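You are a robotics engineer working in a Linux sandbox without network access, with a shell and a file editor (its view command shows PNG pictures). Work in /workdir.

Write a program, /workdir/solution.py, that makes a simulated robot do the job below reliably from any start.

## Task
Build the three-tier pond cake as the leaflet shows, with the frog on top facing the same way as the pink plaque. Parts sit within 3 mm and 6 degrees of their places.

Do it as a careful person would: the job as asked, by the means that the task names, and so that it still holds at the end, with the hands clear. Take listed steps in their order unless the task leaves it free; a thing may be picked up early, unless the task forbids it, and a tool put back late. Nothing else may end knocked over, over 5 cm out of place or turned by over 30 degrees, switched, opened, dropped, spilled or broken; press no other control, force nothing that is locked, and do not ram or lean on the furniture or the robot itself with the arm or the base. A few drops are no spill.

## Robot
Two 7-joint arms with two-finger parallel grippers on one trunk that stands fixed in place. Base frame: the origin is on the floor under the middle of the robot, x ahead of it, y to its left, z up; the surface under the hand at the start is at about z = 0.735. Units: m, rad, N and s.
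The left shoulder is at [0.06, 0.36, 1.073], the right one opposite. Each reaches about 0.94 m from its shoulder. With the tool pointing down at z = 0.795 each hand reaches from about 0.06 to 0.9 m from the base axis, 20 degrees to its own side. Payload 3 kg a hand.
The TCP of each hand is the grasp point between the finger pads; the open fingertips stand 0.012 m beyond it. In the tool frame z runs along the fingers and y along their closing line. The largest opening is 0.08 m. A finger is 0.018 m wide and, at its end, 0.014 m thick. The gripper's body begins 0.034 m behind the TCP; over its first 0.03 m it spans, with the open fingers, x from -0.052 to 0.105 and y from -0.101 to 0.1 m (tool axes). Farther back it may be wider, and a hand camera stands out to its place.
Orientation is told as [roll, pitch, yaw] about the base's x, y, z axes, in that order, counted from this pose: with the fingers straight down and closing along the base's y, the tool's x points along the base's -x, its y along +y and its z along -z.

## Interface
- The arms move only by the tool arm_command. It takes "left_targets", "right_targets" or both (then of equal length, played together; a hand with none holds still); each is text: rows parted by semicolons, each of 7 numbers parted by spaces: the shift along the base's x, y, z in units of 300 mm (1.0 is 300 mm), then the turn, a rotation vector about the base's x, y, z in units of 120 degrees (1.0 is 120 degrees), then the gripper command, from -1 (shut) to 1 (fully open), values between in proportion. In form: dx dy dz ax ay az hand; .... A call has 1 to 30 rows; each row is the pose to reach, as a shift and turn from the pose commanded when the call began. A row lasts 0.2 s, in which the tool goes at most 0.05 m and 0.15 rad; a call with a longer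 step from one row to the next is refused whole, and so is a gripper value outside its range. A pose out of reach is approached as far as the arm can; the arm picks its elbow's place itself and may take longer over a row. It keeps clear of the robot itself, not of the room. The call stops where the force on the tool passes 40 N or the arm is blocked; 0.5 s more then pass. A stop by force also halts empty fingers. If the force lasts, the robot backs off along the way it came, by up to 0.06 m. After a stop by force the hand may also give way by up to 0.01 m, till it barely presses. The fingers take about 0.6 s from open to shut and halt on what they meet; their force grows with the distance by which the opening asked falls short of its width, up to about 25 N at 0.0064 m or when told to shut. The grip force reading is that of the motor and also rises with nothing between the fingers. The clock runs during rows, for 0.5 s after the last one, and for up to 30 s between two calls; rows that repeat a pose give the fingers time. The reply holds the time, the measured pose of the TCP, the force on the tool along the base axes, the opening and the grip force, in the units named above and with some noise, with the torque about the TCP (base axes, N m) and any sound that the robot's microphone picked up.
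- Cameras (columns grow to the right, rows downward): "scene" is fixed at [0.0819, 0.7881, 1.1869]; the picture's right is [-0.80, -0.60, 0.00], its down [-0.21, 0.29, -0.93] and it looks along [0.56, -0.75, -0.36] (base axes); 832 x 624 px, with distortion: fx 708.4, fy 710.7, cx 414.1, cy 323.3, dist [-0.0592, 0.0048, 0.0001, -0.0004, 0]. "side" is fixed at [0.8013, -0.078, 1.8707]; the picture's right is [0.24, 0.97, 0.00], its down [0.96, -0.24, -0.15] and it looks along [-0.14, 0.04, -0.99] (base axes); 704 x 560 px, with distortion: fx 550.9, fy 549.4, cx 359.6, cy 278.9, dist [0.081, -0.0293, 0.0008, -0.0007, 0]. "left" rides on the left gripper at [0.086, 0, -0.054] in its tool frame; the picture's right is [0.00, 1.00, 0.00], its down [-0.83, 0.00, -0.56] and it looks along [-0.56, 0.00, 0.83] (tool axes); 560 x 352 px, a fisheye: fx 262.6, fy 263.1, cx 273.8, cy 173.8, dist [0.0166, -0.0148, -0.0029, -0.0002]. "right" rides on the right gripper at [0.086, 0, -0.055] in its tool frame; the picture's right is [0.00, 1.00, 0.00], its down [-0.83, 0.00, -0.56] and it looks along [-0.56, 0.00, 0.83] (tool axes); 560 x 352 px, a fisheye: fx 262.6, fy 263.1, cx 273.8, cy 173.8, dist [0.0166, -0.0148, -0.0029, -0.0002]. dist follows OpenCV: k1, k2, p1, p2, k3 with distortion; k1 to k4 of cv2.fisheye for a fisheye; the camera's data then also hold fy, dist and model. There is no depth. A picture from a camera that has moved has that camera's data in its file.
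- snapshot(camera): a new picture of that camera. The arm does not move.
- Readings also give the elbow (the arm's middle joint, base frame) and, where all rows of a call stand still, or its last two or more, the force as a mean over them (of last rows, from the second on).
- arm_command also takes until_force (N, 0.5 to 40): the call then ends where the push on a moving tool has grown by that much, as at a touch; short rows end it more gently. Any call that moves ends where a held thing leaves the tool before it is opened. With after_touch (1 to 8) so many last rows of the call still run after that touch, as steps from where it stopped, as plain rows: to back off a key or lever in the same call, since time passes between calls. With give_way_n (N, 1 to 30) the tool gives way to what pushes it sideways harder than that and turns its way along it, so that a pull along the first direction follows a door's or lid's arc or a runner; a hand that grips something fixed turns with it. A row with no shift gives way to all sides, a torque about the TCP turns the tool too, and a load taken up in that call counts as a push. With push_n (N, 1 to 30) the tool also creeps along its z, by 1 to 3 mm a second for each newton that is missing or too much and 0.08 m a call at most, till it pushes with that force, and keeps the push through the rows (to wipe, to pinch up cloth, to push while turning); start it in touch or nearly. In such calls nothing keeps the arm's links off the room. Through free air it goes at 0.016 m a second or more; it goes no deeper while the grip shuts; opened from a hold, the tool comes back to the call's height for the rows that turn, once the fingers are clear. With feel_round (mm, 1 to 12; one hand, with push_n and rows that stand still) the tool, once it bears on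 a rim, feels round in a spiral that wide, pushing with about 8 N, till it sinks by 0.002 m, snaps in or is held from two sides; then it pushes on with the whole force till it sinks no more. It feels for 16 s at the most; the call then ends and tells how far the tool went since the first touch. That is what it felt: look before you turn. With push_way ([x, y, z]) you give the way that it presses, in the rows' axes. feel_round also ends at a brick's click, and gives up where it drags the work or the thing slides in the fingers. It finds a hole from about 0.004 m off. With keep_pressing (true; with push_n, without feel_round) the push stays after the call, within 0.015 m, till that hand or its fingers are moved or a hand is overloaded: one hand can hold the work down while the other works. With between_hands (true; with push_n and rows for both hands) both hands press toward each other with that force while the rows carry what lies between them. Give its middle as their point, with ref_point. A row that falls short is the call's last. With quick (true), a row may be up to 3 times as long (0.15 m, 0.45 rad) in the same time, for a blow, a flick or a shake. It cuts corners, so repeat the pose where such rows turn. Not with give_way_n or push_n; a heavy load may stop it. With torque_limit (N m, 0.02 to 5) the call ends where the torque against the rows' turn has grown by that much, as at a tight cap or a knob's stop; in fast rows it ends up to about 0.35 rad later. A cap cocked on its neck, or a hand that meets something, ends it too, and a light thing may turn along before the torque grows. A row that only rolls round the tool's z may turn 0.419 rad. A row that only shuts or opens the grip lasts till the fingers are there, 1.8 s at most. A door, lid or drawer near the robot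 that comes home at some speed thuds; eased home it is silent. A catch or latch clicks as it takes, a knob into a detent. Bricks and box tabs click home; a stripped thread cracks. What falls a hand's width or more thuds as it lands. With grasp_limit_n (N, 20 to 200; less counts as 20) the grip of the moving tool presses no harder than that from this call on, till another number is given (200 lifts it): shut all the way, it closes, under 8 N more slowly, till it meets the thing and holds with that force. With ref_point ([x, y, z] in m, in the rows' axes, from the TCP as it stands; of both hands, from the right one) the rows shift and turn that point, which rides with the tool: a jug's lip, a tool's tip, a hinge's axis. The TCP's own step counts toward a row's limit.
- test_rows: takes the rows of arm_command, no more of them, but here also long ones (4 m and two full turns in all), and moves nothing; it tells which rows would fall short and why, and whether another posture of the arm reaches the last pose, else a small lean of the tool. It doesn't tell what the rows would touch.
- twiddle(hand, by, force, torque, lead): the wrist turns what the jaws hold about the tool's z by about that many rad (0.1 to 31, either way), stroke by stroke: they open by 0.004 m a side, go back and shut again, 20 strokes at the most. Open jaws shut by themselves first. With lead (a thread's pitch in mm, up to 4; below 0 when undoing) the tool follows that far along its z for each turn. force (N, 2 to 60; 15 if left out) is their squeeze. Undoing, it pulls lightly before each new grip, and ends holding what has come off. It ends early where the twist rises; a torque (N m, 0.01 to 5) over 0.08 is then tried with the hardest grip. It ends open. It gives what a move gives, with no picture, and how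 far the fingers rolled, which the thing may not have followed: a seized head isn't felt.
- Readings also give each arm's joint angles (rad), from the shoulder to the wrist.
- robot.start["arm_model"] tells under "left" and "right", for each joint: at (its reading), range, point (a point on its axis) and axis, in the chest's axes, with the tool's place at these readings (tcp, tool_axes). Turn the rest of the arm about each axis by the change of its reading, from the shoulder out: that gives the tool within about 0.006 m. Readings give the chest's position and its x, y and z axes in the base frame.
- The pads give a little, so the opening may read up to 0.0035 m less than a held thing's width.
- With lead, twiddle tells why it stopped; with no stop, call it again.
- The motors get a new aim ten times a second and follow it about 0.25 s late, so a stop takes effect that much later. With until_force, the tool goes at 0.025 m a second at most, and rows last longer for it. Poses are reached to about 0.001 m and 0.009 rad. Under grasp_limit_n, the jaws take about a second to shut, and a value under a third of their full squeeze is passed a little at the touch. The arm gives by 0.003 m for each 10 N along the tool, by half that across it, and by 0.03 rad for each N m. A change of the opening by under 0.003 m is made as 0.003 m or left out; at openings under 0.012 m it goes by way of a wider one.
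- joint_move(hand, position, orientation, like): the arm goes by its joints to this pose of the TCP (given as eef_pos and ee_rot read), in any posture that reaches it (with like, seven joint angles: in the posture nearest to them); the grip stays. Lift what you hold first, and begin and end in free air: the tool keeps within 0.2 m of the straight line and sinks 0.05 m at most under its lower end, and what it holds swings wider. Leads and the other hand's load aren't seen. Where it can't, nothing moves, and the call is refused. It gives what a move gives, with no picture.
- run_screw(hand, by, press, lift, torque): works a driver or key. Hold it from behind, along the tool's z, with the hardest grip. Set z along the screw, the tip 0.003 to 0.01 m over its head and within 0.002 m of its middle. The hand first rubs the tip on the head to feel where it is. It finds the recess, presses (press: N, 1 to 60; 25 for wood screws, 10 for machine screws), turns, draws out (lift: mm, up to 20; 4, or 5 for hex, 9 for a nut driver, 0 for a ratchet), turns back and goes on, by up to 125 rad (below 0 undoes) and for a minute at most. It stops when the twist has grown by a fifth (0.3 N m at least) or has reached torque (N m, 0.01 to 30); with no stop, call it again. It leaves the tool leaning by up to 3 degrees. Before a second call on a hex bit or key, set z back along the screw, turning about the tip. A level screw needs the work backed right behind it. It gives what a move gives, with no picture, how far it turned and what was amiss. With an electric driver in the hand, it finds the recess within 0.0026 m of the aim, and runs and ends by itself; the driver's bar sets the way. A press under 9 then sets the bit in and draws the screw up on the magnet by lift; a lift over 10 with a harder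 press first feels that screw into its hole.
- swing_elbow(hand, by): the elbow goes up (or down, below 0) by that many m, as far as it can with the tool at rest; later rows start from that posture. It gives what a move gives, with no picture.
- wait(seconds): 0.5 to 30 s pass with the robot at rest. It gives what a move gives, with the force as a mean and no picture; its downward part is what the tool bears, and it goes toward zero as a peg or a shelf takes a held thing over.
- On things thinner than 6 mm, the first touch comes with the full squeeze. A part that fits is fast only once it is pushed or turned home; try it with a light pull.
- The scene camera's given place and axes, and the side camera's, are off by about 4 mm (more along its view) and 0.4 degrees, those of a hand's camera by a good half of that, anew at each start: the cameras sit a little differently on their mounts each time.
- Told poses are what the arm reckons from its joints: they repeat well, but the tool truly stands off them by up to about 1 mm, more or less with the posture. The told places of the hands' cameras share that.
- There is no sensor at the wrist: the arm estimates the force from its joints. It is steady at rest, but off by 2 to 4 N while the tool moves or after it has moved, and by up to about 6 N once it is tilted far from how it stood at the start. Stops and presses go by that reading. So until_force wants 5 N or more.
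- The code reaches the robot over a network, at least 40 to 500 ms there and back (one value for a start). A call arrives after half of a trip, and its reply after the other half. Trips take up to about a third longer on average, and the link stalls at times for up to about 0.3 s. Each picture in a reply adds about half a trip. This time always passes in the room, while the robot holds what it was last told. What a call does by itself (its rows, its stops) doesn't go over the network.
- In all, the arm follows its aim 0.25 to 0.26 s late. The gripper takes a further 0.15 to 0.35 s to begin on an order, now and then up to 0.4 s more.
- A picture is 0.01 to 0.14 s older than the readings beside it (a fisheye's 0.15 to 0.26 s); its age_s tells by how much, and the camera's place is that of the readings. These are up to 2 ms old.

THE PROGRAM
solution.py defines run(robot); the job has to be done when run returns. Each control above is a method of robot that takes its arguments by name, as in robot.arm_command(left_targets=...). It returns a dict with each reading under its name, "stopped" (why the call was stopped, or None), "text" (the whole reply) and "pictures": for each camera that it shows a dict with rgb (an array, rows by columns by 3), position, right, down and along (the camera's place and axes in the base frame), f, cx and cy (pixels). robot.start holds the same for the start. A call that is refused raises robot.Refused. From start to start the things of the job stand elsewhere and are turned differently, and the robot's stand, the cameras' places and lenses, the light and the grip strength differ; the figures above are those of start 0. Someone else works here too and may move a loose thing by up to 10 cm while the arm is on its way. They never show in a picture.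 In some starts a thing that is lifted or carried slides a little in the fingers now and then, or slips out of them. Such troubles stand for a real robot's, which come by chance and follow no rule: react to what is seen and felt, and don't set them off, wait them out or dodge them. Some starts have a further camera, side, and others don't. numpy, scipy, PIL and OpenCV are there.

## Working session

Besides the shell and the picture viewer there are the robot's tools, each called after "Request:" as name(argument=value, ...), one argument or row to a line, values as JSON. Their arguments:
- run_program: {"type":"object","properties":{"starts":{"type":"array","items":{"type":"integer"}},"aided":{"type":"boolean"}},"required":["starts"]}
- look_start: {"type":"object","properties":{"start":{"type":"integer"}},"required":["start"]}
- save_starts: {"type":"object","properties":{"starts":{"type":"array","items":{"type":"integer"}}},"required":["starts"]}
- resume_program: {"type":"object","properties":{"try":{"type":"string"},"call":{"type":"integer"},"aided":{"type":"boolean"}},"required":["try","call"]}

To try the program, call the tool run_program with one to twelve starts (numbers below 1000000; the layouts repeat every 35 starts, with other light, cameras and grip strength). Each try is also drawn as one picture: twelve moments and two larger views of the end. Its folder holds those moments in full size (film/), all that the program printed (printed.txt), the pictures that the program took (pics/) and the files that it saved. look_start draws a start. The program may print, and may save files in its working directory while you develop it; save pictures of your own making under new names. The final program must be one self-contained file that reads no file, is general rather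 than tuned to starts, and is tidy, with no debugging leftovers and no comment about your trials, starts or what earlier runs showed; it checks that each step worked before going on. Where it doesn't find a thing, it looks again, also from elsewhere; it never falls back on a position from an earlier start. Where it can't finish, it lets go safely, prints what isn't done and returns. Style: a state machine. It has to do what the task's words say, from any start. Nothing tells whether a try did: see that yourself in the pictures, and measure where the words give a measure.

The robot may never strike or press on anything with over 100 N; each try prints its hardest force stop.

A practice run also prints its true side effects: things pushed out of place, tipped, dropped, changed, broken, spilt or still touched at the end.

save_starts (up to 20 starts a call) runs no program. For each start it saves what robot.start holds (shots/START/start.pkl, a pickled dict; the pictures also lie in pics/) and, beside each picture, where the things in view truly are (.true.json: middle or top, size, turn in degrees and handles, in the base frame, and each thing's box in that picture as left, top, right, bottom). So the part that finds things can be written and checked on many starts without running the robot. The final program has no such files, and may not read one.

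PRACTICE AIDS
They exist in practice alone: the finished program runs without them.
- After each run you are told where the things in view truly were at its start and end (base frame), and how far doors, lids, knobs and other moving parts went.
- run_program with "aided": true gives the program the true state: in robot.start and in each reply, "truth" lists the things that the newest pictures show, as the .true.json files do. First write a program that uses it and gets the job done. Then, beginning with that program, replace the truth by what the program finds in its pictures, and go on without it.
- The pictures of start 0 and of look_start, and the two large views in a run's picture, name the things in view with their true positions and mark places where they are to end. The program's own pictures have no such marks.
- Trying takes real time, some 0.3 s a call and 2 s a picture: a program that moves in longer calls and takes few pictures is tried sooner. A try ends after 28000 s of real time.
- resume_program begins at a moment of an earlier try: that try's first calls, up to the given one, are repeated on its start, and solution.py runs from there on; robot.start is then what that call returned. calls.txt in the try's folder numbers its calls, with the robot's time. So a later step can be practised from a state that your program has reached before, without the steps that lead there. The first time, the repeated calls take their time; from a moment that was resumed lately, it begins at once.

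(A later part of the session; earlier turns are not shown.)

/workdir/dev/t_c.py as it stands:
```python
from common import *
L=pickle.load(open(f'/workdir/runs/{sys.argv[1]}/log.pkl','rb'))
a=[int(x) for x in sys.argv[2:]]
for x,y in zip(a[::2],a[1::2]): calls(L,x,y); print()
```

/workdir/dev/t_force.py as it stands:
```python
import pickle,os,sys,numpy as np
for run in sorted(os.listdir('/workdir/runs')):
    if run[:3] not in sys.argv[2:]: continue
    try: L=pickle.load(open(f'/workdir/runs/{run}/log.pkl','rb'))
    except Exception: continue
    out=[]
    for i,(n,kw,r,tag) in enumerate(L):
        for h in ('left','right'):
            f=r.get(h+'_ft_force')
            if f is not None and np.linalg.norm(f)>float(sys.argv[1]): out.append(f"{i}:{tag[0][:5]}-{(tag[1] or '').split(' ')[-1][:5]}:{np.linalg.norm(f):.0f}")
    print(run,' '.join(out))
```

Request:
run_program(
  starts=[150,151,152,153,154,155,170,174],
  aided=false,
)

```text
start 150: the program ran to its end; ended at 1042 s after 537 calls; force stops 0; side effects: none; picture: runs/025_start150/film.png
truly, at the start (base frame, m): large show cake middle [0.635, -0.08, 0.771], turned -90.0 degrees; cake pillar middle [0.572, 0.154, 0.765], turned -1.0 degrees; cake pillar middle [0.493, 0.238, 0.765], turned -123.0 degrees; cake pillar middle [0.447, 0.224, 0.765], turned -132.0 degrees; cake pillar middle [0.823, 0.09, 0.765], turned 164.0 degrees; middle cake tier middle [0.688, 0.156, 0.787], turned -91.0 degrees; small cake tier middle [0.827, 0.225, 0.76], turned -39.0 degrees; lily pad middle [0.487, 0.349, 0.742], turned 163.0 degrees; sugar frog middle [0.439, -0.005, 0.754], turned 100.0 degrees; white sugar lily middle [0.445, -0.077, 0.753], turned 55.0 degrees; pink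 sugar lily middle [0.446, -0.488, 0.755], turned 55.0 degrees; yellow sugar lily middle [0.785, -0.445, 0.755], turned -60.0 degrees; white sugar lily middle [0.65, -0.544, 0.753], turned -1.0 degrees; yellow sugar lily middle [0.447, -0.176, 0.755], turned 60.0 degrees; white sugar lily middle [0.474, -0.331, 0.753], turned 32.0 degrees; pink sugar lily middle [0.453, -0.433, 0.755], turned 68.0 degrees
truly, at the end (base frame, m): large show cake middle [0.635, -0.08, 0.771], turned -90.0 degrees; cake pillar middle [0.604, -0.111, 0.821], turned -16.0 degrees; cake pillar middle [0.604, -0.05, 0.821], turned -154.0 degrees; cake pillar middle [0.665, -0.111, 0.821], turned -147.0 degrees; cake pillar middle [0.665, -0.05, 0.821], turned 133.0 degrees; middle cake tier middle [0.634, -0.08, 0.894], turned -90.0 degrees; small cake tier middle [0.634, -0.08, 0.957], turned -70.0 degrees; lily pad middle [0.633, -0.08, 0.975], turned 58.0 degrees; sugar frog middle [0.633, -0.08, 0.99], turned -90.0 degrees; white sugar lily middle [0.634, -0.037, 0.9], turned -93.0 degrees; pink sugar lily middle [0.65, -0.168, 0.811], turned -33.0 degrees; yellow sugar lily middle [0.578, -0.148, 0.811], turned -33.0 degrees; white sugar lily middle [0.677, -0.08, 0.9], turned -48.0 degrees; yellow sugar lily middle [0.578, -0.012, 0.811], turned 132.0 degrees; white sugar lily middle [0.591, -0.08, 0.9], turned 27.0 degrees; pink sugar lily middle [0.65, 0.008, 0.811], turned -122.0 degrees
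354 Setback: the left arm did not get there: stopped in row 4 (left hand): the held thing left the tool; the commanded pose is now the measured one
355 The middle tier is not where it should be.
536 The pond cake is built.
536 calls 538 wall 1522 in calls 1381

start 151: the program ran to its end; ended at 934 s after 518 calls; force stops 0; side effects: none; picture: runs/025_start151/film.png
truly, at the start (base frame, m): large show cake middle [0.586, -0.074, 0.771], turned -90.0 degrees; cake pillar middle [0.41, 0.203, 0.765], turned -45.0 degrees; cake pillar middle [0.43, 0.064, 0.765], turned -70.0 degrees; cake pillar middle [0.623, 0.335, 0.765], turned -20.0 degrees; cake pillar middle [0.427, 0.006, 0.765], turned 80.0 degrees; middle cake tier middle [0.808, 0.064, 0.787], turned -4.0 degrees; small cake tier middle [0.749, 0.272, 0.76], turned -45.0 degrees; lily pad middle [0.621, 0.225, 0.742], turned 5.0 degrees; sugar frog middle [0.452, -0.464, 0.754], turned 131.0 degrees; white sugar lily middle [0.37, -0.022, 0.753], turned 151.0 degrees; pink sugar lily middle [0.396, -0.426, 0.755], turned -96.0 degrees; yellow sugar lily middle [0.497, -0.533, 0.755], turned -95.0 degrees; white sugar lily middle [0.502, -0.576, 0.753], turned -171.0 degrees; yellow sugar lily middle [0.677, -0.572, 0.755], turned -173.0 degrees; white sugar lily middle [0.419, -0.348, 0.753], turned 71.0 degrees; pink sugar lily middle [0.397, -0.203, 0.755], turned 118.0 degrees
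truly, at the end (base frame, m): large show cake middle [0.586, -0.074, 0.771], turned -90.0 degrees; cake pillar middle [0.617, -0.104, 0.821], turned -76.0 degrees; cake pillar middle [0.617, -0.044, 0.821], turned -100.0 degrees; cake pillar middle [0.556, -0.044, 0.821], turned -20.0 degrees; cake pillar middle [0.556, -0.104, 0.821], turned 64.0 degrees; middle cake tier middle [0.587, -0.074, 0.894], turned 0.0 degrees; small cake tier middle [0.587, -0.074, 0.957], turned -75.0 degrees; lily pad middle [0.586, -0.075, 0.975], turned -27.0 degrees; sugar frog middle [0.586, -0.074, 0.99], turned -90.0 degrees; white sugar lily middle [0.63, -0.074, 0.9], turned 117.0 degrees; pink sugar lily middle [0.602, -0.161, 0.811], turned -2.0 degrees; yellow sugar lily middle [0.529, -0.006, 0.811], turned -78.0 degrees; white sugar lily middle [0.587, -0.031, 0.9], turned -152.0 degrees; yellow sugar lily middle [0.529, -0.142, 0.811], turned -30.0 degrees; white sugar lily middle [0.587, -0.117, 0.9], turned 132.0 degrees; pink sugar lily middle [0.497, -0.074, 0.811], turned -170.0 degrees
516 The pond cake is built.
516 calls 519 wall 1419 in calls 1283

start 152: the program ran to its end; ended at 803 s after 525 calls; force stops 0; side effects: none; picture: runs/025_start152/film.png
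truly, at the start (base frame, m): large show cake middle [0.585, -0.03, 0.771], turned -90.0 degrees; cake pillar middle [0.743, 0.197, 0.765], turned -9.0 degrees; cake pillar middle [0.408, 0.176, 0.765], turned -128.0 degrees; cake pillar middle [0.427, 0.106, 0.765], turned -149.0 degrees; cake pillar middle [0.762, 0.05, 0.765], turned 148.0 degrees; middle cake tier middle [0.593, 0.233, 0.787], turned -2.0 degrees; small cake tier middle [0.839, 0.185, 0.76], turned 140.0 degrees; lily pad middle [0.637, 0.383, 0.742], turned 8.0 degrees; sugar frog middle [0.419, -0.166, 0.754], turned -5.0 degrees; white sugar lily middle [0.419, -0.082, 0.753], turned 178.0 degrees; pink sugar lily middle [0.448, -0.421, 0.755], turned 133.0 degrees; yellow sugar lily middle [0.413, -0.244, 0.755], turned -101.0 degrees; white sugar lily middle [0.647, -0.516, 0.753], turned 157.0 degrees; yellow sugar lily middle [0.416, -0.491, 0.755], turned -63.0 degrees; white sugar lily middle [0.413, -0.039, 0.753], turned -70.0 degrees; pink sugar lily middle [0.585, -0.347, 0.761], turned -90.0 degrees
truly, at the end (base frame, m): large show cake middle [0.585, -0.03, 0.771], turned -90.0 degrees; cake pillar middle [0.555, -0.061, 0.821], turned -38.0 degrees; cake pillar middle [0.616, -0.061, 0.821], turned -158.0 degrees; cake pillar middle [0.554, 0.0, 0.821], turned -164.0 degrees; cake pillar middle [0.615, 0.0, 0.821], turned 132.0 degrees; middle cake tier middle [0.585, -0.031, 0.894], turned 1.0 degrees; small cake tier middle [0.584, -0.031, 0.957], turned 110.0 degrees; lily pad middle [0.584, -0.032, 0.975], turned -113.0 degrees; sugar frog middle [0.584, -0.032, 0.99], turned -91.0 degrees; white sugar lily middle [0.542, -0.031, 0.9], turned 147.0 degrees; pink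 sugar lily middle [0.601, -0.117, 0.811], turned -122.0 degrees; yellow sugar lily middle [0.528, -0.098, 0.811], turned -93.0 degrees; white sugar lily middle [0.627, -0.031, 0.9], turned 13.0 degrees; yellow sugar lily middle [0.528, 0.038, 0.811], turned -78.0 degrees; white sugar lily middle [0.584, 0.012, 0.9], turned -122.0 degrees; pink sugar lily middle [0.496, -0.03, 0.811], turned -93.0 degrees
524 The pond cake is built.
524 calls 526 wall 1316 in calls 1173

start 153: the program ran to its end; ended at 932 s after 541 calls; force stops 0; side effects: none; picture: runs/025_start153/film.png
truly, at the start (base frame, m): large show cake middle [0.734, -0.043, 0.771], turned -93.0 degrees; cake pillar middle [0.69, 0.295, 0.765], turned 19.0 degrees; cake pillar middle [0.548, 0.084, 0.765], turned 24.0 degrees; cake pillar middle [0.701, 0.149, 0.765], turned 69.0 degrees; cake pillar middle [0.858, 0.405, 0.765], turned 110.0 degrees; middle cake tier middle [0.896, 0.297, 0.787], turned -90.0 degrees; small cake tier middle [0.582, 0.407, 0.76], turned -52.0 degrees; lily pad middle [0.549, 0.179, 0.742], turned -75.0 degrees; sugar frog middle [0.547, 0.019, 0.754], turned 55.0 degrees; white sugar lily middle [0.54, -0.087, 0.753], turned -59.0 degrees; pink sugar lily middle [0.583, -0.374, 0.755], turned -156.0 degrees; yellow sugar lily middle [0.578, -0.261, 0.755], turned 49.0 degrees; white sugar lily middle [0.837, -0.34, 0.753], turned 64.0 degrees; yellow sugar lily middle [0.862, -0.454, 0.755], turned -177.0 degrees; white sugar lily middle [0.598, -0.513, 0.753], turned -164.0 degrees; pink sugar lily middle [0.572, -0.319, 0.755], turned 142.0 degrees
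truly, at the end (base frame, m): large show cake middle [0.734, -0.043, 0.771], turned -93.0 degrees; cake pillar middle [0.705, -0.011, 0.821], turned -30.0 degrees; cake pillar middle [0.762, -0.075, 0.821], turned 21.0 degrees; cake pillar middle [0.701, -0.072, 0.821], turned 50.0 degrees; cake pillar middle [0.766, -0.014, 0.821], turned 18.0 degrees; middle cake tier middle [0.733, -0.043, 0.894], turned -93.0 degrees; small cake tier middle [0.733, -0.043, 0.957], turned 170.0 degrees; lily pad middle [0.732, -0.043, 0.975], turned 131.0 degrees; sugar frog middle [0.732, -0.043, 0.99], turned -92.0 degrees; white sugar lily middle [0.736, 0.0, 0.9], turned -126.0 degrees; pink sugar lily middle [0.754, 0.043, 0.811], turned 39.0 degrees; yellow sugar lily middle [0.68, 0.028, 0.811], turned 129.0 degrees; white sugar lily middle [0.776, -0.045, 0.9], turned 69.0 degrees; yellow sugar lily middle [0.673, -0.108, 0.811], turned -95.0 degrees; white sugar lily middle [0.731, -0.085, 0.9], turned 39.0 degrees; pink sugar lily middle [0.645, -0.038, 0.811], turned -111.0 degrees
540 The pond cake is built.
540 calls 542 wall 1490 in calls 1342

start 154: the program ran to its end; ended at 1141 s after 611 calls; force stops 0; side effects: none; picture: runs/025_start154/film.png
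truly, at the start (base frame, m): large show cake middle [0.635, 0.02, 0.771], turned -90.0 degrees; cake pillar middle [0.476, 0.469, 0.765], turned 151.0 degrees; cake pillar middle [0.762, 0.477, 0.765], turned -122.0 degrees; cake pillar middle [0.443, 0.076, 0.765], turned -144.0 degrees; cake pillar middle [0.452, -0.055, 0.765], turned -80.0 degrees; middle cake tier middle [0.63, 0.255, 0.787], turned -110.0 degrees; small cake tier middle [0.818, 0.223, 0.76], turned -30.0 degrees; lily pad middle [0.618, 0.407, 0.742], turned -7.0 degrees; sugar frog middle [0.478, -0.346, 0.754], turned 168.0 degrees; white sugar lily middle [0.785, -0.248, 0.746], turned -68.0 degrees; pink sugar lily middle [0.464, 0.015, 0.755], turned 83.0 degrees; yellow sugar lily middle [0.722, -0.116, 0.748], turned 10.0 degrees; white sugar lily middle [0.577, -0.135, 0.753], turned 68.0 degrees; yellow sugar lily middle [0.484, -0.17, 0.755], turned 167.0 degrees; white sugar lily middle [0.704, -0.482, 0.753], turned -73.0 degrees; pink sugar lily middle [0.629, -0.407, 0.755], turned -47.0 degrees
truly, at the end (base frame, m): large show cake middle [0.635, 0.02, 0.771], turned -90.0 degrees; cake pillar middle [0.665, 0.051, 0.821], turned -134.0 degrees; cake pillar middle [0.665, -0.01, 0.821], turned -77.0 degrees; cake pillar middle [0.604, -0.01, 0.821], turned -173.0 degrees; cake pillar middle [0.604, 0.051, 0.821], turned -80.0 degrees; middle cake tier middle [0.635, 0.021, 0.894], turned -90.0 degrees; small cake tier middle [0.635, 0.021, 0.957], turned -45.0 degrees; lily pad middle [0.635, 0.021, 0.975], turned -36.0 degrees; sugar frog middle [0.634, 0.021, 0.99], turned -90.0 degrees; white sugar lily middle [0.634, -0.022, 0.9], turned -17.0 degrees; pink sugar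 lily middle [0.546, 0.02, 0.811], turned 86.0 degrees; yellow sugar lily middle [0.578, -0.048, 0.811], turned -72.0 degrees; white sugar lily middle [0.635, 0.064, 0.9], turned -123.0 degrees; yellow sugar lily middle [0.578, 0.088, 0.811], turned -168.0 degrees; white sugar lily middle [0.592, 0.021, 0.9], turned 12.0 degrees; pink sugar lily middle [0.65, 0.108, 0.811], turned -3.0 degrees
610 The pond cake is built.
610 calls 612 wall 1708 in calls 1539

start 155: the program ran to its end; ended at 804 s after 523 calls; force stops 0; side effects: none; picture: runs/025_start155/film.png
truly, at the start (base frame, m): large show cake middle [0.628, -0.041, 0.771], turned -87.0 degrees; cake pillar middle [0.647, 0.131, 0.765], turned -2.0 degrees; cake pillar middle [0.471, 0.289, 0.765], turned 39.0 degrees; cake pillar middle [0.813, 0.393, 0.765], turned -130.0 degrees; cake pillar middle [0.439, 0.068, 0.765], turned 71.0 degrees; middle cake tier middle [0.702, 0.241, 0.787], turned -98.0 degrees; small cake tier middle [0.875, 0.059, 0.76], turned 128.0 degrees; lily pad middle [0.646, 0.384, 0.742], turned -68.0 degrees; sugar frog middle [0.421, -0.015, 0.754], turned -11.0 degrees; white sugar lily middle [0.462, -0.166, 0.753], turned 10.0 degrees; pink sugar lily middle [0.685, -0.488, 0.755], turned 136.0 degrees; yellow sugar lily middle [0.448, -0.34, 0.755], turned -26.0 degrees; white sugar lily middle [0.507, -0.349, 0.753], turned -161.0 degrees; yellow sugar lily middle [0.518, -0.227, 0.749], turned -95.0 degrees; white sugar lily middle [0.484, -0.409, 0.753], turned 138.0 degrees; pink sugar lily middle [0.768, -0.206, 0.755], turned 176.0 degrees
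truly, at the end (base frame, m): large show cake middle [0.628, -0.041, 0.771], turned -87.0 degrees; cake pillar middle [0.657, -0.008, 0.821], turned -53.0 degrees; cake pillar middle [0.596, -0.011, 0.821], turned 14.0 degrees; cake pillar middle [0.599, -0.072, 0.821], turned 127.0 degrees; cake pillar middle [0.66, -0.069, 0.821], turned 40.0 degrees; middle cake tier middle [0.628, -0.04, 0.894], turned -87.0 degrees; small cake tier middle [0.629, -0.04, 0.957], turned -4.0 degrees; lily pad middle [0.628, -0.04, 0.975], turned -64.0 degrees; sugar frog middle [0.628, -0.04, 0.99], turned -87.0 degrees; white sugar lily middle [0.626, 0.003, 0.9], turned 58.0 degrees; pink sugar lily middle [0.648, -0.127, 0.811], turned 0.0 degrees; yellow sugar lily middle [0.568, 0.024, 0.811], turned 75.0 degrees; white sugar lily middle [0.672, -0.037, 0.9], turned -149.0 degrees; yellow sugar lily middle [0.575, -0.112, 0.811], turned 108.0 degrees; white sugar lily middle [0.586, -0.042, 0.9], turned 135.0 degrees; pink sugar lily middle [0.539, -0.045, 0.811], turned -150.0 degrees
522 The pond cake is built.
522 calls 524 wall 1330 in calls 1193

start 170: the program ran to its end; ended at 879 s after 551 calls; force stops 0; side effects: none; picture: runs/025_start170/film.png
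truly, at the start (base frame, m): large show cake middle [0.685, 0.02, 0.771], turned -90.0 degrees; cake pillar middle [0.677, 0.32, 0.765], turned -53.0 degrees; cake pillar middle [0.517, 0.213, 0.765], turned -138.0 degrees; cake pillar middle [0.915, 0.43, 0.765], turned -132.0 degrees; cake pillar middle [0.88, 0.017, 0.765], turned -28.0 degrees; middle cake tier middle [0.879, 0.268, 0.787], turned -15.0 degrees; small cake tier middle [0.635, 0.429, 0.76], turned -136.0 degrees; lily pad middle [0.706, 0.239, 0.742], turned -108.0 degrees; sugar frog middle [0.486, -0.215, 0.754], turned 175.0 degrees; white sugar lily middle [0.504, -0.067, 0.753], turned 18.0 degrees; pink sugar lily middle [0.541, -0.375, 0.755], turned 46.0 degrees; yellow sugar lily middle [0.509, -0.13, 0.755], turned -21.0 degrees; white sugar lily middle [0.561, -0.237, 0.753], turned -110.0 degrees; yellow sugar lily middle [0.616, -0.408, 0.755], turned -41.0 degrees; white sugar lily middle [0.636, -0.136, 0.746], turned 100.0 degrees; pink sugar lily middle [0.781, -0.432, 0.755], turned -100.0 degrees
truly, at the end (base frame, m): large show cake middle [0.685, 0.02, 0.771], turned -90.0 degrees; cake pillar middle [0.716, -0.011, 0.821], turned -83.0 degrees; cake pillar middle [0.655, -0.011, 0.821], turned -153.0 degrees; cake pillar middle [0.655, 0.05, 0.821], turned 34.0 degrees; cake pillar middle [0.716, 0.05, 0.821], turned -141.0 degrees; middle cake tier middle [0.686, 0.02, 0.894], turned 0.0 degrees; small cake tier middle [0.686, 0.02, 0.957], turned 149.0 degrees; lily pad middle [0.686, 0.02, 0.975], turned -93.0 degrees; sugar frog middle [0.686, 0.02, 0.99], turned -90.0 degrees; white sugar lily middle [0.729, 0.019, 0.9], turned 27.0 degrees; pink sugar lily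 middle [0.596, 0.02, 0.811], turned -154.0 degrees; yellow sugar lily middle [0.628, -0.049, 0.811], turned -33.0 degrees; white sugar lily middle [0.643, 0.02, 0.9], turned 87.0 degrees; yellow sugar lily middle [0.628, 0.088, 0.811], turned -17.0 degrees; white sugar lily middle [0.686, -0.023, 0.9], turned -79.0 degrees; pink sugar lily middle [0.701, -0.068, 0.811], turned 72.0 degrees
549 The pond cake is built.
549 calls 552 wall 1389 in calls 1240

start 174: the program ran to its end; ended at 823 s after 508 calls; force stops 0; side effects: none; picture: runs/025_start174/film.png
truly, at the start (base frame, m): large show cake middle [0.535, -0.03, 0.771], turned -90.0 degrees; cake pillar middle [0.813, 0.33, 0.765], turned 79.0 degrees; cake pillar middle [0.378, 0.054, 0.765], turned 150.0 degrees; cake pillar middle [0.731, 0.399, 0.765], turned 141.0 degrees; cake pillar middle [0.683, 0.392, 0.765], turned 15.0 degrees; middle cake tier middle [0.688, 0.192, 0.787], turned 83.0 degrees; small cake tier middle [0.555, 0.227, 0.76], turned 115.0 degrees; lily pad middle [0.572, 0.319, 0.742], turned 2.0 degrees; sugar frog middle [0.35, -0.076, 0.754], turned 11.0 degrees; white sugar lily middle [0.461, -0.523, 0.753], turned 41.0 degrees; pink sugar lily middle [0.432, -0.294, 0.755], turned -168.0 degrees; yellow sugar lily middle [0.362, -0.291, 0.755], turned -141.0 degrees; white sugar lily middle [0.371, -0.21, 0.753], turned 177.0 degrees; yellow sugar lily middle [0.58, -0.544, 0.755], turned -62.0 degrees; white sugar lily middle [0.38, -0.452, 0.753], turned -159.0 degrees; pink sugar lily middle [0.565, -0.491, 0.755], turned -93.0 degrees
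truly, at the end (base frame, m): large show cake middle [0.535, -0.03, 0.771], turned -90.0 degrees; cake pillar middle [0.566, 0.001, 0.821], turned -132.0 degrees; cake pillar middle [0.505, -0.06, 0.821], turned 152.0 degrees; cake pillar middle [0.565, -0.06, 0.821], turned 35.0 degrees; cake pillar middle [0.505, 0.001, 0.821], turned -90.0 degrees; middle cake tier middle [0.535, -0.029, 0.894], turned 90.0 degrees; small cake tier middle [0.534, -0.029, 0.957], turned 85.0 degrees; lily pad middle [0.534, -0.03, 0.975], turned -28.0 degrees; sugar frog middle [0.534, -0.029, 0.99], turned -90.0 degrees; white sugar lily middle [0.535, 0.014, 0.9], turned 56.0 degrees; pink sugar lily middle [0.446, -0.03, 0.811], turned -34.0 degrees; yellow sugar lily middle [0.478, 0.038, 0.811], turned -48.0 degrees; white sugar lily middle [0.578, -0.029, 0.9], turned 162.0 degrees; yellow sugar lily middle [0.478, -0.098, 0.811], turned 132.0 degrees; white sugar lily middle [0.492, -0.029, 0.9], turned -137.0 degrees; pink sugar lily middle [0.551, 0.058, 0.811], turned -47.0 degrees
506 The pond cake is built.
506 calls 509 wall 1325 in calls 1190
```

View /workdir/runs/025_start150/film.png

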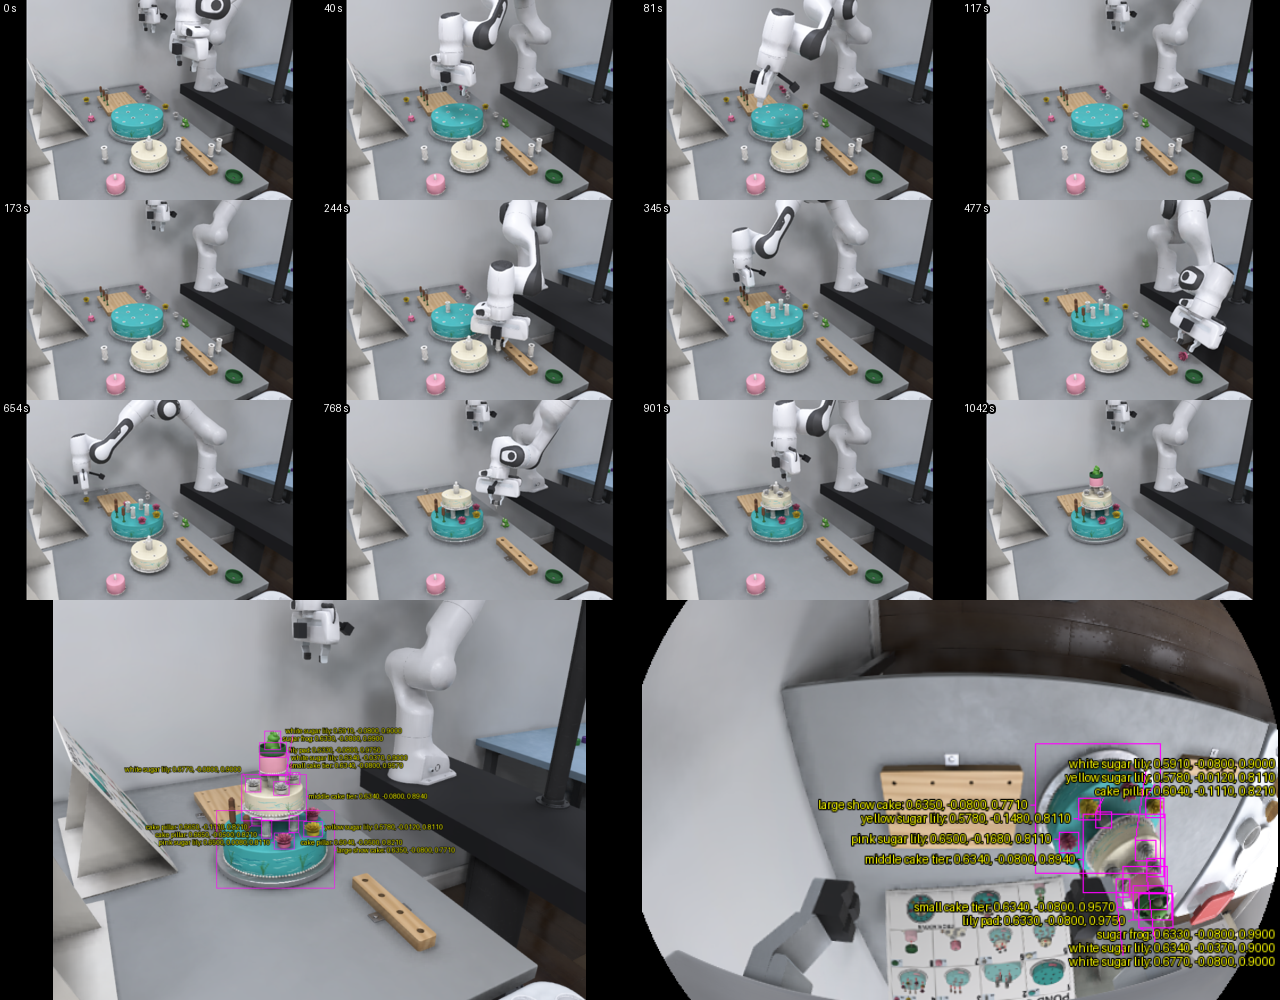

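```bash
cd /workdir; cat dev/tr.sh; W=170 dev/tr.sh 025_start150 335 400 | grep -v ^identify; cd dev; export OPENBLAS_NUM_THREADS=1; python t_c.py 025_start150 345 360; python t_force.py 9 025 | tail -20
```

```text
#!/bin/bash
# usage: tr.sh run first last  -> the trace between these calls
awk -v a=$2 -v b=$3 '/^\[/{n=substr($1,2)+0} n>=a&&n<=b' /workdir/runs/$1/trace.txt | sed 's/\.0\b//g; s/, / /g; s/ cpu[0-9]*//; s/^ *//; s/ax \[0 0 1\] //; s/ lean 0 spin -\?0//' | cut -c1-${W:-150}
[335 t665] align 
find_in_hand q 0.82 shown 0.74 d [0.1 -0 -0] foot [0.1 -0 -0] lean 0.1 spin 0
refit large cake True d [0.5 0.6 0] foot [0.5 0.6 0] q 0.90 shown 0.42
find_in_hand q 0.80 shown 0.73 d [-0 0 -0] foot [-0.2 0 -0] lean 0.3 spin -0
refit large cake True d [0.1 -0.3 0] foot [0.1 -0.3 0] q 0.72 shown 0.48
[340 t673] insert 
left -0.1 pecks 0
[342 t679] release 
[344 t683] verify 
refit large cake True d [0.3 0.4 0] foot [0.3 0.4 0] q 0.69 shown 0.42
confirm yellow lily q 0.61 shown 0.99 d [-0.2 -0.8 0] foot [-0.2 -0.8 0]
[345 t683] plan 
[345 t683] approach middle tier left cost 0.2 [688.1 156.7 735] yaw -2 tilt -0/-0 -> [0 0]
confirm middle tier q 0.98 shown 1.00 d [0 -0.5 0] foot [0 -0.5 0]
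[351 t694] grasp 
confirm middle tier q 1.00 shown 0.87 d [-0.2 -0.1 0] foot [-0.2 -0.1 0]
opening 21.7
[354 t702] carry 
Setback: the left arm did not get there: stopped in row 4 (left hand): the held thing left the tool; the commanded pose is now the measured one
[355 t703] recover 
The middle tier is not where it should be.
[358 t709] relocate 
refit large cake True d [-1.4 -0.7 0] foot [-1.4 -0.7 0] q 1.13 shown 0.38
[361 t714] survey 
[364 t718] plan 
[364 t718] approach middle tier left cost 0.1 [703.4 143.1 735] yaw 7 tilt -0/-0 -> [0 0]
confirm middle tier q 0.99 shown 1.00 d [0.3 -0 0] foot [0.3 -0 0]
[367 t725] grasp 
confirm middle tier q 0.99 shown 0.87 d [-0.2 -0.5 0] foot [-0.2 -0.5 0]
opening 21.7
[370 t732] carry 
[373 t737] align 
find_in_hand q 0.95 shown 0.74 d [-0.1 0.1 0.1] foot [-0.1 0.5 0.1] lean 0.3 spin 0
refit large cake True d [0 0 0] foot [0 0 0] q 1.03 shown 0.12
find_in_hand q 0.94 shown 0.74 d [-0 -0 0.1] foot [0 0.1 0.1] lean 0.1 spin 0
refit large cake True d [0 0 0] foot [0 0 0] q 1.17 shown 0.11
[377 t742] insert 
left 0.5 pecks 0
[379 t747] release 
[381 t751] verify 
refit large cake True d [0 0 0] foot [0 0 0] q 1.10 shown 0.13
confirm middle tier q 0.97 shown 1.00 d [0.9 0.3 0] foot [0.9 0.3 0]
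[382 t751] plan 
[382 t751] approach white lily left cost 0.5 [445.1 -77.3 735] yaw -17 tilt -12/-12 -> [-0 -43]
confirm white lily q 0.66 shown 1.00 d [0.5 0.4 -0] foot [0.5 0.4 -0]
[386 t759] grasp 
confirm white lily q 0.75 shown 0.97 d [0 0.1 -0] foot [0 0.1 -0]
opening 20.9
[389 t766] carry 
[392 t774] align 
find_in_hand q 0.67 shown 0.68 d [-0.1 0 -0] foot [-0.1 0 -0] lean 0 spin 1
refit middle tier True d [0.5 -0.4 0] foot [0.5 -0.4 0] q 1.07 shown 1.00
find_in_hand q 0.65 shown 0.68 d [0 0 -0] foot [0 -0 -0] lean 0.1 spin -0
refit middle tier True d [0 0 0] foot [0 0 0] q 1.06 shown 0.94
[397 t781] insert 
left 0.4 pecks 0
[399 t787] release 
345 snap right ('verify', 'yellow lily')
346 arm_c approach r 2 {} t685.6 [ 577.6 -148.3  900.5] [ 0.002 -0.005  0.343] F [ 2.1 -0.3  0.8] o39.4 
347 joint approach r 1 {} t688.3 [ 399.7 -359.9 1119.9] [ 0.    -0.001 -0.002] F [0.4 0.4 1. ] o39.4 
348 joint approach l 1 {} t691.3 [688.1 156.6 889.6] [-0.002  0.005 -0.55 ] F [-0.8 -0.4  0.5] o38.9 
349 arm_c approach l 3 {} t693.0 [688.3 156.9 890.1] [-0.004  0.003 -0.548] F [-0.5 -0.8  0.1] o33.9 
350 arm_c approach l 2 {} t694.2 [688.2 156.6 859.5] [-0.004  0.003 -0.548] F [-0.6  0.5 -0.4] o33.9 
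351 snap left ('approach', 'middle tier')
352 arm_c grasp l 10 {'until_force': 9} t698.5 [688.1 156.1 815.1] [-0.004  0.003 -0.548] F [-2.5 -1.2  0.2] o33.9 
353 snap left ('grasp', 'middle tier')
354 arm_c grasp l 3 {} t701.7 [688.2 156.2 815.4] [-0.004  0.003 -0.548] F [-2.4 -1.   0.6] o21.7 
355 arm_c carry l 6 {} t703.4 [688.7 155.9 941.8] [-0.002  0.004 -0.55 ] F [-1.9 -0.9 -0.4] o2.0 stopped in row 4 (left hand): the held thing left the tool; the commanded pose is now the measured one
356 wait recover r 1 {} t704.8 [ 400.1 -359.7 1119.8] [ 0.     0.    -0.002] F [ 1.4 -0.8  0.3] o39.4 
357 arm_c recover l 3 {} t706.8 [688.6 155.7 941.7] [-0.002  0.004 -0.55 ] F [-2.  -0.8 -0.8] o33.9 
358 arm_c recover l 5 {} t708.7 [ 689.   155.4 1001.4] [-0.002  0.004 -0.55 ] F [-1.4  0.2 -1.7] o33.9 
359 joint relocate l 1 {} t711.5 [ 610.8  -71.8 1059.3] [ 0.     0.002 -0.262] F [-2.  -0.3 -1.3] o33.9 

025_start150 
025_start151 
025_start152 
025_start153 
025_start154 
025_start155 
025_start170 
025_start174 
```

```bash
cd /workdir; cat src/b_view.py src/c_shape.py src/d_fit.py
```

```text
# ---------------------------------------------------------------- pictures

# Hue from, hue to (degrees), least and greatest saturation.
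COLOURS = {
    "teal": (155, 200, 0.22, 1.0),
    "white": (0, 360, 0.0, 0.33),
    "yellow": (42, 66, 0.55, 1.0),
    "pink": (310, 360, 0.18, 1.0),
    "green": (75, 150, 0.25, 1.0),
    "brown": (3, 30, 0.45, 1.0),
}
SHARP = 0.6


class View:
    """A picture of an arm's camera, with that camera's pose and lens."""

    def __init__(self, picture, arm):
        self.hand, self.tool, self.opening = arm.hand, arm.tool, arm.opening
        self.pose = arm.tool @ arm.camera
        self.rgb = np.asarray(picture["rgb"], np.uint8)
        self.focal = np.array([picture["f"], picture["fy"]])
        self.centre = np.array([picture["cx"], picture["cy"]])
        self.bend = np.r_[picture["dist"][3::-1], 1]

    @property
    def eye(self):
        return self.pose[:3, 3]

    def project(self, points):
        c = (points - self.eye) @ self.pose[:3, :3]
        r = np.hypot(c[..., 0], c[..., 1]) + 1e-12
        angle = np.minimum(np.arctan2(r, c[..., 2]), 1.35)
        return c[..., :2] * (angle * np.polyval(self.bend, angle ** 2) / r)[..., None] * self.focal + self.centre

    @staticmethod
    def sample(image, pixels):
        """The image's values at these pixels (any shape of array), 0 outside it."""
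        flat = np.asarray(pixels, np.float32).reshape(-1, 2)
        padded = np.zeros((-(-len(flat) // 1024) * 1024 + 1024, 2), np.float32)
        padded[:len(flat)] = flat
        values = cv2.remap(image, padded.reshape(-1, 1024, 2), None, cv2.INTER_LINEAR)
        return values.reshape((-1,) + image.shape[2:])[:len(flat)].reshape(pixels.shape[:-1] + image.shape[2:])

    @cached_property
    def valid(self):
        """1 where the picture shows the room and not the lens's rim or the own hand."""
        height, width = self.rgb.shape[:2]
        mask = np.zeros((height, width), np.uint8)
        mask[2:-2, 2:-2] = 1
        off = (grid(np.arange(width), np.arange(height)) - self.centre) / self.focal
        mask[np.linalg.norm(off, axis=-1).T > 1.04] = 0
        for corners in hand_outline(self.opening):
            self.fill(mask, apply(self.tool, corners), 0)
        return mask.astype(np.float32)

    def fill(self, mask, points, value):
        cv2.fillConvexPoly(mask, cv2.convexHull(np.round(self.project(points)).astype(np.int32)), value)

    @property
    @lru_cache(12)
    def tensor(self):
        """The structure tensor of the picture, in units of what counts as a faint edge."""
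        image = cv2.GaussianBlur(np.sqrt(self.rgb.astype(np.float32) + 16), (0, 0), 0.6)
        gx, gy = cv2.Scharr(image, -1, 1, 0) / 32, cv2.Scharr(image, -1, 0, 1) / 32
        tensor = np.dstack([dot(gx, gx) - dot(gy, gy), 2 * dot(gx, gy), dot(gx, gx) + dot(gy, gy)])
        lit = (self.valid > 0) & (self.rgb.min(2) < 250)
        return tensor * self.valid[..., None] / (4 * np.percentile(tensor[..., 2][lit], 40) + 0.012)

    @property
    @lru_cache(12)
    def ridges(self):
        """The crest of each edge as a vector at twice the angle of its normal; all clear edges are equally strong."""
        doubled, strength = unit(self.tensor[..., :2]), np.sqrt(self.tensor[..., 2])
        across = 1.3 * heading(np.arctan2(doubled[..., 1], doubled[..., 0]) / 2)[..., :2]
        pixels = np.dstack(np.indices(strength.shape, np.float32)[::-1])
        beside = sum(cv2.remap(strength, pixels + side * across, None, cv2.INTER_LINEAR) for side in (1, -1)) / 2
        return 2 * doubled * np.clip((strength - beside) / (0.25 * strength + 0.5), 0, 1)[..., None]

    @lru_cache(24)
    def grain(self, blur):
        """The ridges, blurred by so many pixels."""
        return cv2.GaussianBlur(self.ridges, (0, 0), blur) * float(np.sqrt(blur / SHARP))

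    @cached_property
    def busy(self):
        """How strongly edges of several directions meet round each pixel."""
        spread = cv2.GaussianBlur(self.tensor / (self.tensor[..., 2:] + 3), (0, 0), 4)
        return spread[..., 2] - np.hypot(spread[..., 0], spread[..., 1])

    @cached_property
    def colours(self):
        """A mask for each colour, with the picture's commonest pale tint taken for grey."""
        image = cv2.GaussianBlur(self.rgb.astype(np.float32) / 255, (0, 0), 0.7)
        lit = (image.min(2) > 0.15) & (image.max(2) < 0.96) & (self.valid > 0)
        tints = np.log(image[lit][:, ::2] / image[lit][:, 1:2])
        counts, reds, blues = np.histogram2d(*tints.T, 40, [[-0.2, 0.3], [-0.3, 0.2]])
        red, blue = np.unravel_index(ndimage.gaussian_filter(counts, 1.5).argmax(), counts.shape)
        image /= np.exp([reds[red:red + 2].mean(), 0, blues[blue:blue + 2].mean()])
        hue, saturation, value = cv2.split(cv2.cvtColor(image, cv2.COLOR_RGB2HSV))
        return {name: (hue >= first) & (hue <= last) & (saturation >= least) & (saturation <= most) & (value > 0.06)
                for name, (first, last, least, most) in COLOURS.items()}

    def colour(self, name):
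        return self.colours[name] * self.valid

    def shows(self, points):
        return self.sample(self.valid, self.project(points)) > 0.9


def hand_outline(opening):
    """Point sets, in the tool's frame, whose hulls cover the hand in its own camera's picture."""
    half = opening / 2 / MM
    sets = [grid([-22, 23], [y, y + 26], [-34, -50]) for y in range(-104, 104, 26)]
    for side in (1, -1):
        y = side * half
        pad = grid([-10, 11], [y - side, y + side * 16], [13.5, -6]).reshape(-1, 3)
        root = grid([-13, 13], [y + side * 10, y + side * 28], [-20, -40]).reshape(-1, 3)
        sets += [pad, np.r_[grid([-10, 11], [y + side * 8, y + side * 17], [-4]).reshape(-1, 3), root]]
    return [s.reshape(-1, 3) * MM for s in sets]


# ---------------------------------------------------------------- shapes

# A solid is the unit ball, cylinder or cube under a linear map. Its sizes are given in millimetres.
Solid = namedtuple("Solid", "form map weight")
ROUND = {"egg": (1, 1, 1), "drum": (1, 1, 0), "disc": (1, 1, 0), "block": (0, 0, 0)}
Outline = namedtuple("Outline", "points tangents weights")


def solid(form, middle, half, axes=np.eye(3), weight=1.0):
    return Solid(form, frame(np.multiply(middle, MM), axes * np.multiply(half, MM)), weight)


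def drum(radius, low, high, at=(0, 0), weight=1.0):
    return solid("drum", (*at, (low + high) / 2), (radius, radius, (high - low) / 2), weight=weight)


def block(x, y, z, weight=1.0):
    """A block from its ranges along the axes."""
    return solid("block", np.mean([x, y, z], 1), np.ptp([x, y, z], axis=1) / 2, weight=weight)


def disc(radius, height, at=(0, 0), weight=1.0):
    """A round mark on a level face."""
    return solid("disc", (*at, height), (radius, radius, 0.01), weight=weight)


def ring_of(count, radius, first=0.0):
    return radius * heading(first + np.arange(count) * 2 * np.pi / count)[:, :2]


def circle(count):
    angles = np.arange(count) * 2 * np.pi / count
    return heading(angles), heading(angles + np.pi / 2) * 2 * np.pi / count


def stroke(middle, direction, count):
    steps = (np.arange(count) + 0.5) * 2 / count - 1
    return middle + steps[:, None] * direction, np.tile(direction * 2 / count, (count, 1))


class Shape:
    """A union of solids, and the lines that it shows in a picture."""

    def __init__(self, solids):
        self.solids = solids
        self.maps = np.array([s.map for s in solids])
        self.half = np.linalg.norm(self.maps[:, :3, :3], axis=1)
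        self.unmaps = np.linalg.inv(self.maps)
        self.round = np.array([ROUND[s.form] for s in solids])[:, None]
        self.core = np.array([1 - 0.2 * MM / half if s.form != "disc" else np.full(3, 1e-3)
                              for s, half in zip(solids, self.half)])[:, None]
        self.rough_outlines = {}

    def hides(self, eye, points):
        """Which of the points lie behind the shape or in it, seen from the eye."""
        start = apply(self.unmaps, eye[None]) / self.core
        way = apply(self.unmaps, points) / self.core - start + 1e-9
        a, b, c = (dot(u * self.round, v) for u, v in ((way, way), (start, way), (start, start)))
        a = a + 1e-9
        square = b * b - a * (c - 1)
        root = np.sqrt(np.maximum(square, 0))
        enter = np.maximum((-b - root) / a, ((-np.sign(way) - start) / way).max(-1))
        leave = np.minimum((-b + root) / a, ((np.sign(way) - start) / way).min(-1))
        return ((square > 0) & (enter < np.minimum(leave, 1)) & (leave > 0)).any(0)

    @staticmethod
    def _lines(form, half, eye):
        """Points and tangents on the lines of a unit solid."""
        def count(size):
            return int(np.clip(size / (2.5 * MM), 2, 14 + size / (12 * MM)))

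        points, tangents = circle(3 * count(half[0] + half[1]) + 4)
        if form == "egg":
            basis = np.linalg.svd(eye[None])[2][1:] * np.sqrt(max(1 - 1 / (eye @ eye), 0))
            return [(eye / (eye @ eye) + points[:, :2] @ basis, tangents[:, :2] @ basis)]
        if form == "disc":
            return [(points, tangents)]
        if form == "block":
            axes = np.eye(3)
            return [stroke(u * axes[k - 1] + v * axes[k - 2], axes[k], count(2 * half[k]))
                    for k in range(3) for u in (-1, 1) for v in (-1, 1)]
        toward, spread = np.arctan2(eye[1], eye[0]), np.arccos(1 / max(np.hypot(eye[0], eye[1]), 1))
        return ([(points + end * UP, tangents) for end in (-1, 1)]
                + [stroke(heading(toward + side * spread), UP, count(2 * half[2])) for side in (-1, 1) if spread])

    def outline(self, eye):
        """The lines that an eye at this place in the shape's frame sees."""
        parts = [(apply(s.map, points), tangents @ s.map[:3, :3].T, np.full(len(points), s.weight))
                 for s, half, there in zip(self.solids, self.half, apply(self.unmaps, eye[None])[:, 0]) if s.weight
                 for points, tangents in self._lines(s.form, half, there)]
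        points, tangents, weights = (np.concatenate(column) for column in zip(*parts))
        seen = ~self.hides(eye, points)
        return Outline(points[seen], tangents[seen], weights[seen])

    def rough_outline(self, eye):
        """The outline for an eye in about that direction."""
        key = tuple(np.round(unit(eye) * 5).astype(int))
        if key not in self.rough_outlines:
            self.rough_outlines[key] = self.outline(unit(np.array(key, float)) * 0.25)
        return self.rough_outlines[key]

    def surface(self, spacing):
        """Points that cover the surface."""
        points = []
        for s, half in zip(self.solids, self.half):
            ticks = [np.linspace(-1, 1, int(2 * size / spacing) + 2 + is_round)
                     for size, is_round in zip(half, ROUND[s.form])]
            faces = [grid(*ticks[:k], [-1.0, 1.0], *ticks[k + 1:]).reshape(-1, 3) for k in range(3)]
            cube, is_round = np.unique(np.concatenate(faces), axis=0), np.array(ROUND[s.form], bool)
            if is_round.any():
                cube[:, is_round] = unit(cube[:, is_round]) * abs(cube[:, is_round]).max(1, keepdims=True)
            points.append(apply(s.map, cube))
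        return np.concatenate(points)

    @cached_property
    def skin(self):
        return self.surface(2 * MM)

    @cached_property
    def hull(self):
        """Fewer points on the surface."""
        points = self.surface(6 * MM)
        return points[np.unique(np.round(points / (5 * MM)), axis=0, return_index=True)[1]]

    @cached_property
    def ball(self):
        """The middle and the radius of a ball round the shape."""
        middle = (self.hull.min(0) + self.hull.max(0)) / 2
        return middle, np.linalg.norm(self.hull - middle, axis=1).max() + 3 * MM


# ---------------------------------------------------------------- fitting shapes to pictures

def slide(direction, spread):
    """A freedom of a fit: a shift of about this spread."""
    freedom = np.zeros((4, 4))
    freedom[:3, 3] = np.multiply(direction, spread)
    return freedom


def pivot(axis, point, spread):
    """A freedom of a fit: a turn of about this spread."""
    freedom = np.zeros((4, 4))
    freedom[:3, :3] = np.cross(np.eye(3), np.multiply(axis, spread))
    freedom[:3, 3] = -freedom[:3, :3] @ point
    return freedom


def slides(spreads, axes=np.eye(3)):
    return [slide(axis, spread) for axis, spread in zip(axes.T, spreads)]


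def pivots(spreads, point, axes=np.eye(3)):
    return [pivot(axis, point, spread) for axis, spread in zip(axes.T, spreads)]


def motion(freedoms, amounts):
    return expm(np.tensordot(amounts, freedoms, 1))


class Trace:
    """The lines of a shape at a pose as they lie in one view. From close by, all margins in pixels are wider."""

    def __init__(self, view, shape, pose, cover=(), rough=False):
        eye = (view.eye - pose[:3, 3]) @ pose[:3, :3]
        outline = shape.rough_outline(eye) if rough else shape.outline(eye)
        self.view, self.points = view, apply(pose, outline.points)
        self.pixels = view.project(self.points)
        self.zoom = np.clip(round(0.33 / np.linalg.norm(eye - shape.ball[0])) / 2, 1, 3)
        tangents = (view.project(self.points + 0.1 * outline.tangents @ pose[:3, :3].T) - self.pixels) * 10
        self.normals = unit(tangents[:, ::-1] * (1, -1))
        self.whole = np.linalg.norm(tangents, axis=1) * outline.weights
        self.lengths = self.whole * (view.sample(view.valid, self.pixels) > 0.9)
        for other in cover:
            self.lengths = self.lengths * ~other.hides(view.eye, self.points)
        self.doubled = np.c_[self.normals[:, 0] ** 2 - self.normals[:, 1] ** 2, 2 * self.normals.prod(1)]

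    def moves(self, shifts):
        """The pixels by which each point moves with each of these shifts of the shape."""
        rates = (self.view.project(self.points + np.eye(3)[:, None] * MM) - self.pixels) / MM
        return (shifts.astype(np.float32) @ rates.reshape(3, -1).astype(np.float32)).reshape(len(shifts), -1, 2)

    def agreement(self, blur, shifts=np.zeros((1, 3))):
        """The length of line that the picture bears out, for each of these shifts."""
        found = self.view.sample(self.view.grain(blur * self.zoom), self.pixels.astype(np.float32) + self.moves(shifts))
        return found.reshape(len(shifts), -1) @ (self.doubled * self.lengths[:, None]).ravel().astype(np.float32)

    def misses(self, reach):
        """How far across each line the picture's nearest edge lies, and how much that counts."""
        reach = reach * self.zoom
        steps = np.arange(-2.5 * reach - 0.5, 2.5 * reach + 1, 0.5)
        across = self.pixels[:, None] + steps[:, None] * self.normals[:, None]
        tensor = self.view.sample(self.view.tensor, across)[..., :2]
        strength = np.sqrt(np.maximum(dot(tensor, self.doubled[:, None]), 0))
        before, here, after = strength[:, :-2], strength[:, 1:-1], strength[:, 2:]
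        miss = steps[1:-1] + 0.25 * (before - after) / np.minimum(before + after - 2 * here, -1e-9)
        trust = ((here >= before) & (here > after)) * here ** 2 / (here ** 2 + 1) * np.exp(-0.5 * (miss / reach) ** 2)
        best = np.arange(len(trust)), trust.argmax(1)
        return np.clip(miss[best], steps[0], steps[-1]), trust[best] * self.lengths / (3 * self.zoom ** 2)

    def rates(self, freedoms):
        """How many pixels each line moves across itself with each freedom."""
        moved = self.view.project(self.points + 0.01 * apply(np.array(freedoms), self.points))
        return dot(moved - self.pixels, self.normals).T * 100


def solve(rows, amounts):
    """The next amounts of a fit's freedoms, from (rates, misses, weights) of its traces."""
    rates, misses, weights = (np.concatenate(column) for column in zip(*rows))
    normal = rates.T @ (rates * weights[:, None]) + np.eye(len(amounts))
    return amounts + np.linalg.solve(normal, rates.T @ (weights * misses) - amounts)


def refine(views, shape, pose, freedoms, cover=(), reaches=(2.5, 2, 1.5, 1.2, 1)):
    """The pose near the given one at which the shape's lines lie best on the pictures' edges."""
    amounts = np.zeros(len(freedoms))
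    for reach in reaches:
        traces = [Trace(view, shape, motion(freedoms, amounts) @ pose, cover) for view in views]
        amounts = solve([(t.rates(freedoms), *t.misses(reach)) for t in traces], amounts)
    return motion(freedoms, amounts) @ pose


Match = namedtuple("Match", "pose quality shown")


def judge(views, shape, pose, cover=(), blur=SHARP):
    """The share of the shape's lines that the pictures bear out, in their worst direction, and the share in sight."""
    traces = [Trace(view, shape, pose, cover) for view in views]
    borne = np.concatenate([dot(t.view.sample(t.view.grain(blur * t.zoom), t.pixels), t.doubled) for t in traces])
    directions = heading(np.arange(8) * np.pi / 8)[:, :2]
    weights = np.concatenate([t.lengths[:, None] * (t.normals @ directions.T) ** 2 for t in traces])
    return Match(pose, (borne @ weights / (weights.sum(0) + 1)).min(),
                 max(t.lengths.sum() / (t.whole.sum() + 1e-6) for t in traces))


def search(views, shape, poses, shifts, blur, rough=True):
    """Each pose moved by its best shift, with how well it fits there; the best come first."""
    found = []
    for pose in poses:
        traces = [Trace(view, shape, pose, rough=rough) for view in views]
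        total = sum(t.agreement(blur, shifts) for t in traces) / (sum(t.lengths.sum() for t in traces) + 1e-6)
        found.append((total.max(), shifted(pose, shifts[total.argmax()])))
    return sorted(found, key=lambda item: -item[0])


def fullest(views, shape, poses, shifts, blur):
    """The one of the poses, with its best shift, that explains the greatest length of edges."""
    totals = np.array([sum(Trace(view, shape, pose).agreement(blur, shifts) for view in views) for pose in poses])
    pose, shift = np.unravel_index(totals.argmax(), totals.shape)
    return shifted(poses[pose], shifts[shift])


def square(half, step, axes=np.eye(3)[:2]):
    ticks = np.arange(-round(half / step), round(half / step) + 1) * step
    return grid(ticks, ticks).reshape(-1, 2) @ axes


def calibrate(views, shape, pose):
    """Finds how a hand's camera sits on its mount, with the pose of a shape that it has seen from several sides."""
    loose = slides([0.005] * 2) + [pivot(UP, pose[:3, 3], 2 * DEG)]
    play = slides([0.002, 0.002, 0.003]) + pivots([0.3 * DEG] * 3, np.zeros(3))
    amounts, nearby, told = np.zeros(9), square(0.01, 0.001), [view.pose for view in views]
    for reach in (None, None, 3, 2, 1.5, 1.2, 1, 0):
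        found, mount, rows = motion(loose, amounts[:3]) @ pose, motion(play, amounts[3:]), []
        for view, camera in zip(views, told):
            view.pose = camera @ mount
            trace = Trace(view, shape, found)
            rates = trace.rates(loose + [-view.pose @ freedom @ np.linalg.inv(view.pose) for freedom in play])
            if reach:
                rows.append((rates, *trace.misses(reach)))
            else:
                best = trace.agreement(1.2, nearby).argmax()
                rows.append((rates, dot(trace.moves(nearby[[best]])[0], trace.normals), trace.lengths / 30))
        amounts = solve(rows, amounts)
    return found, mount
```

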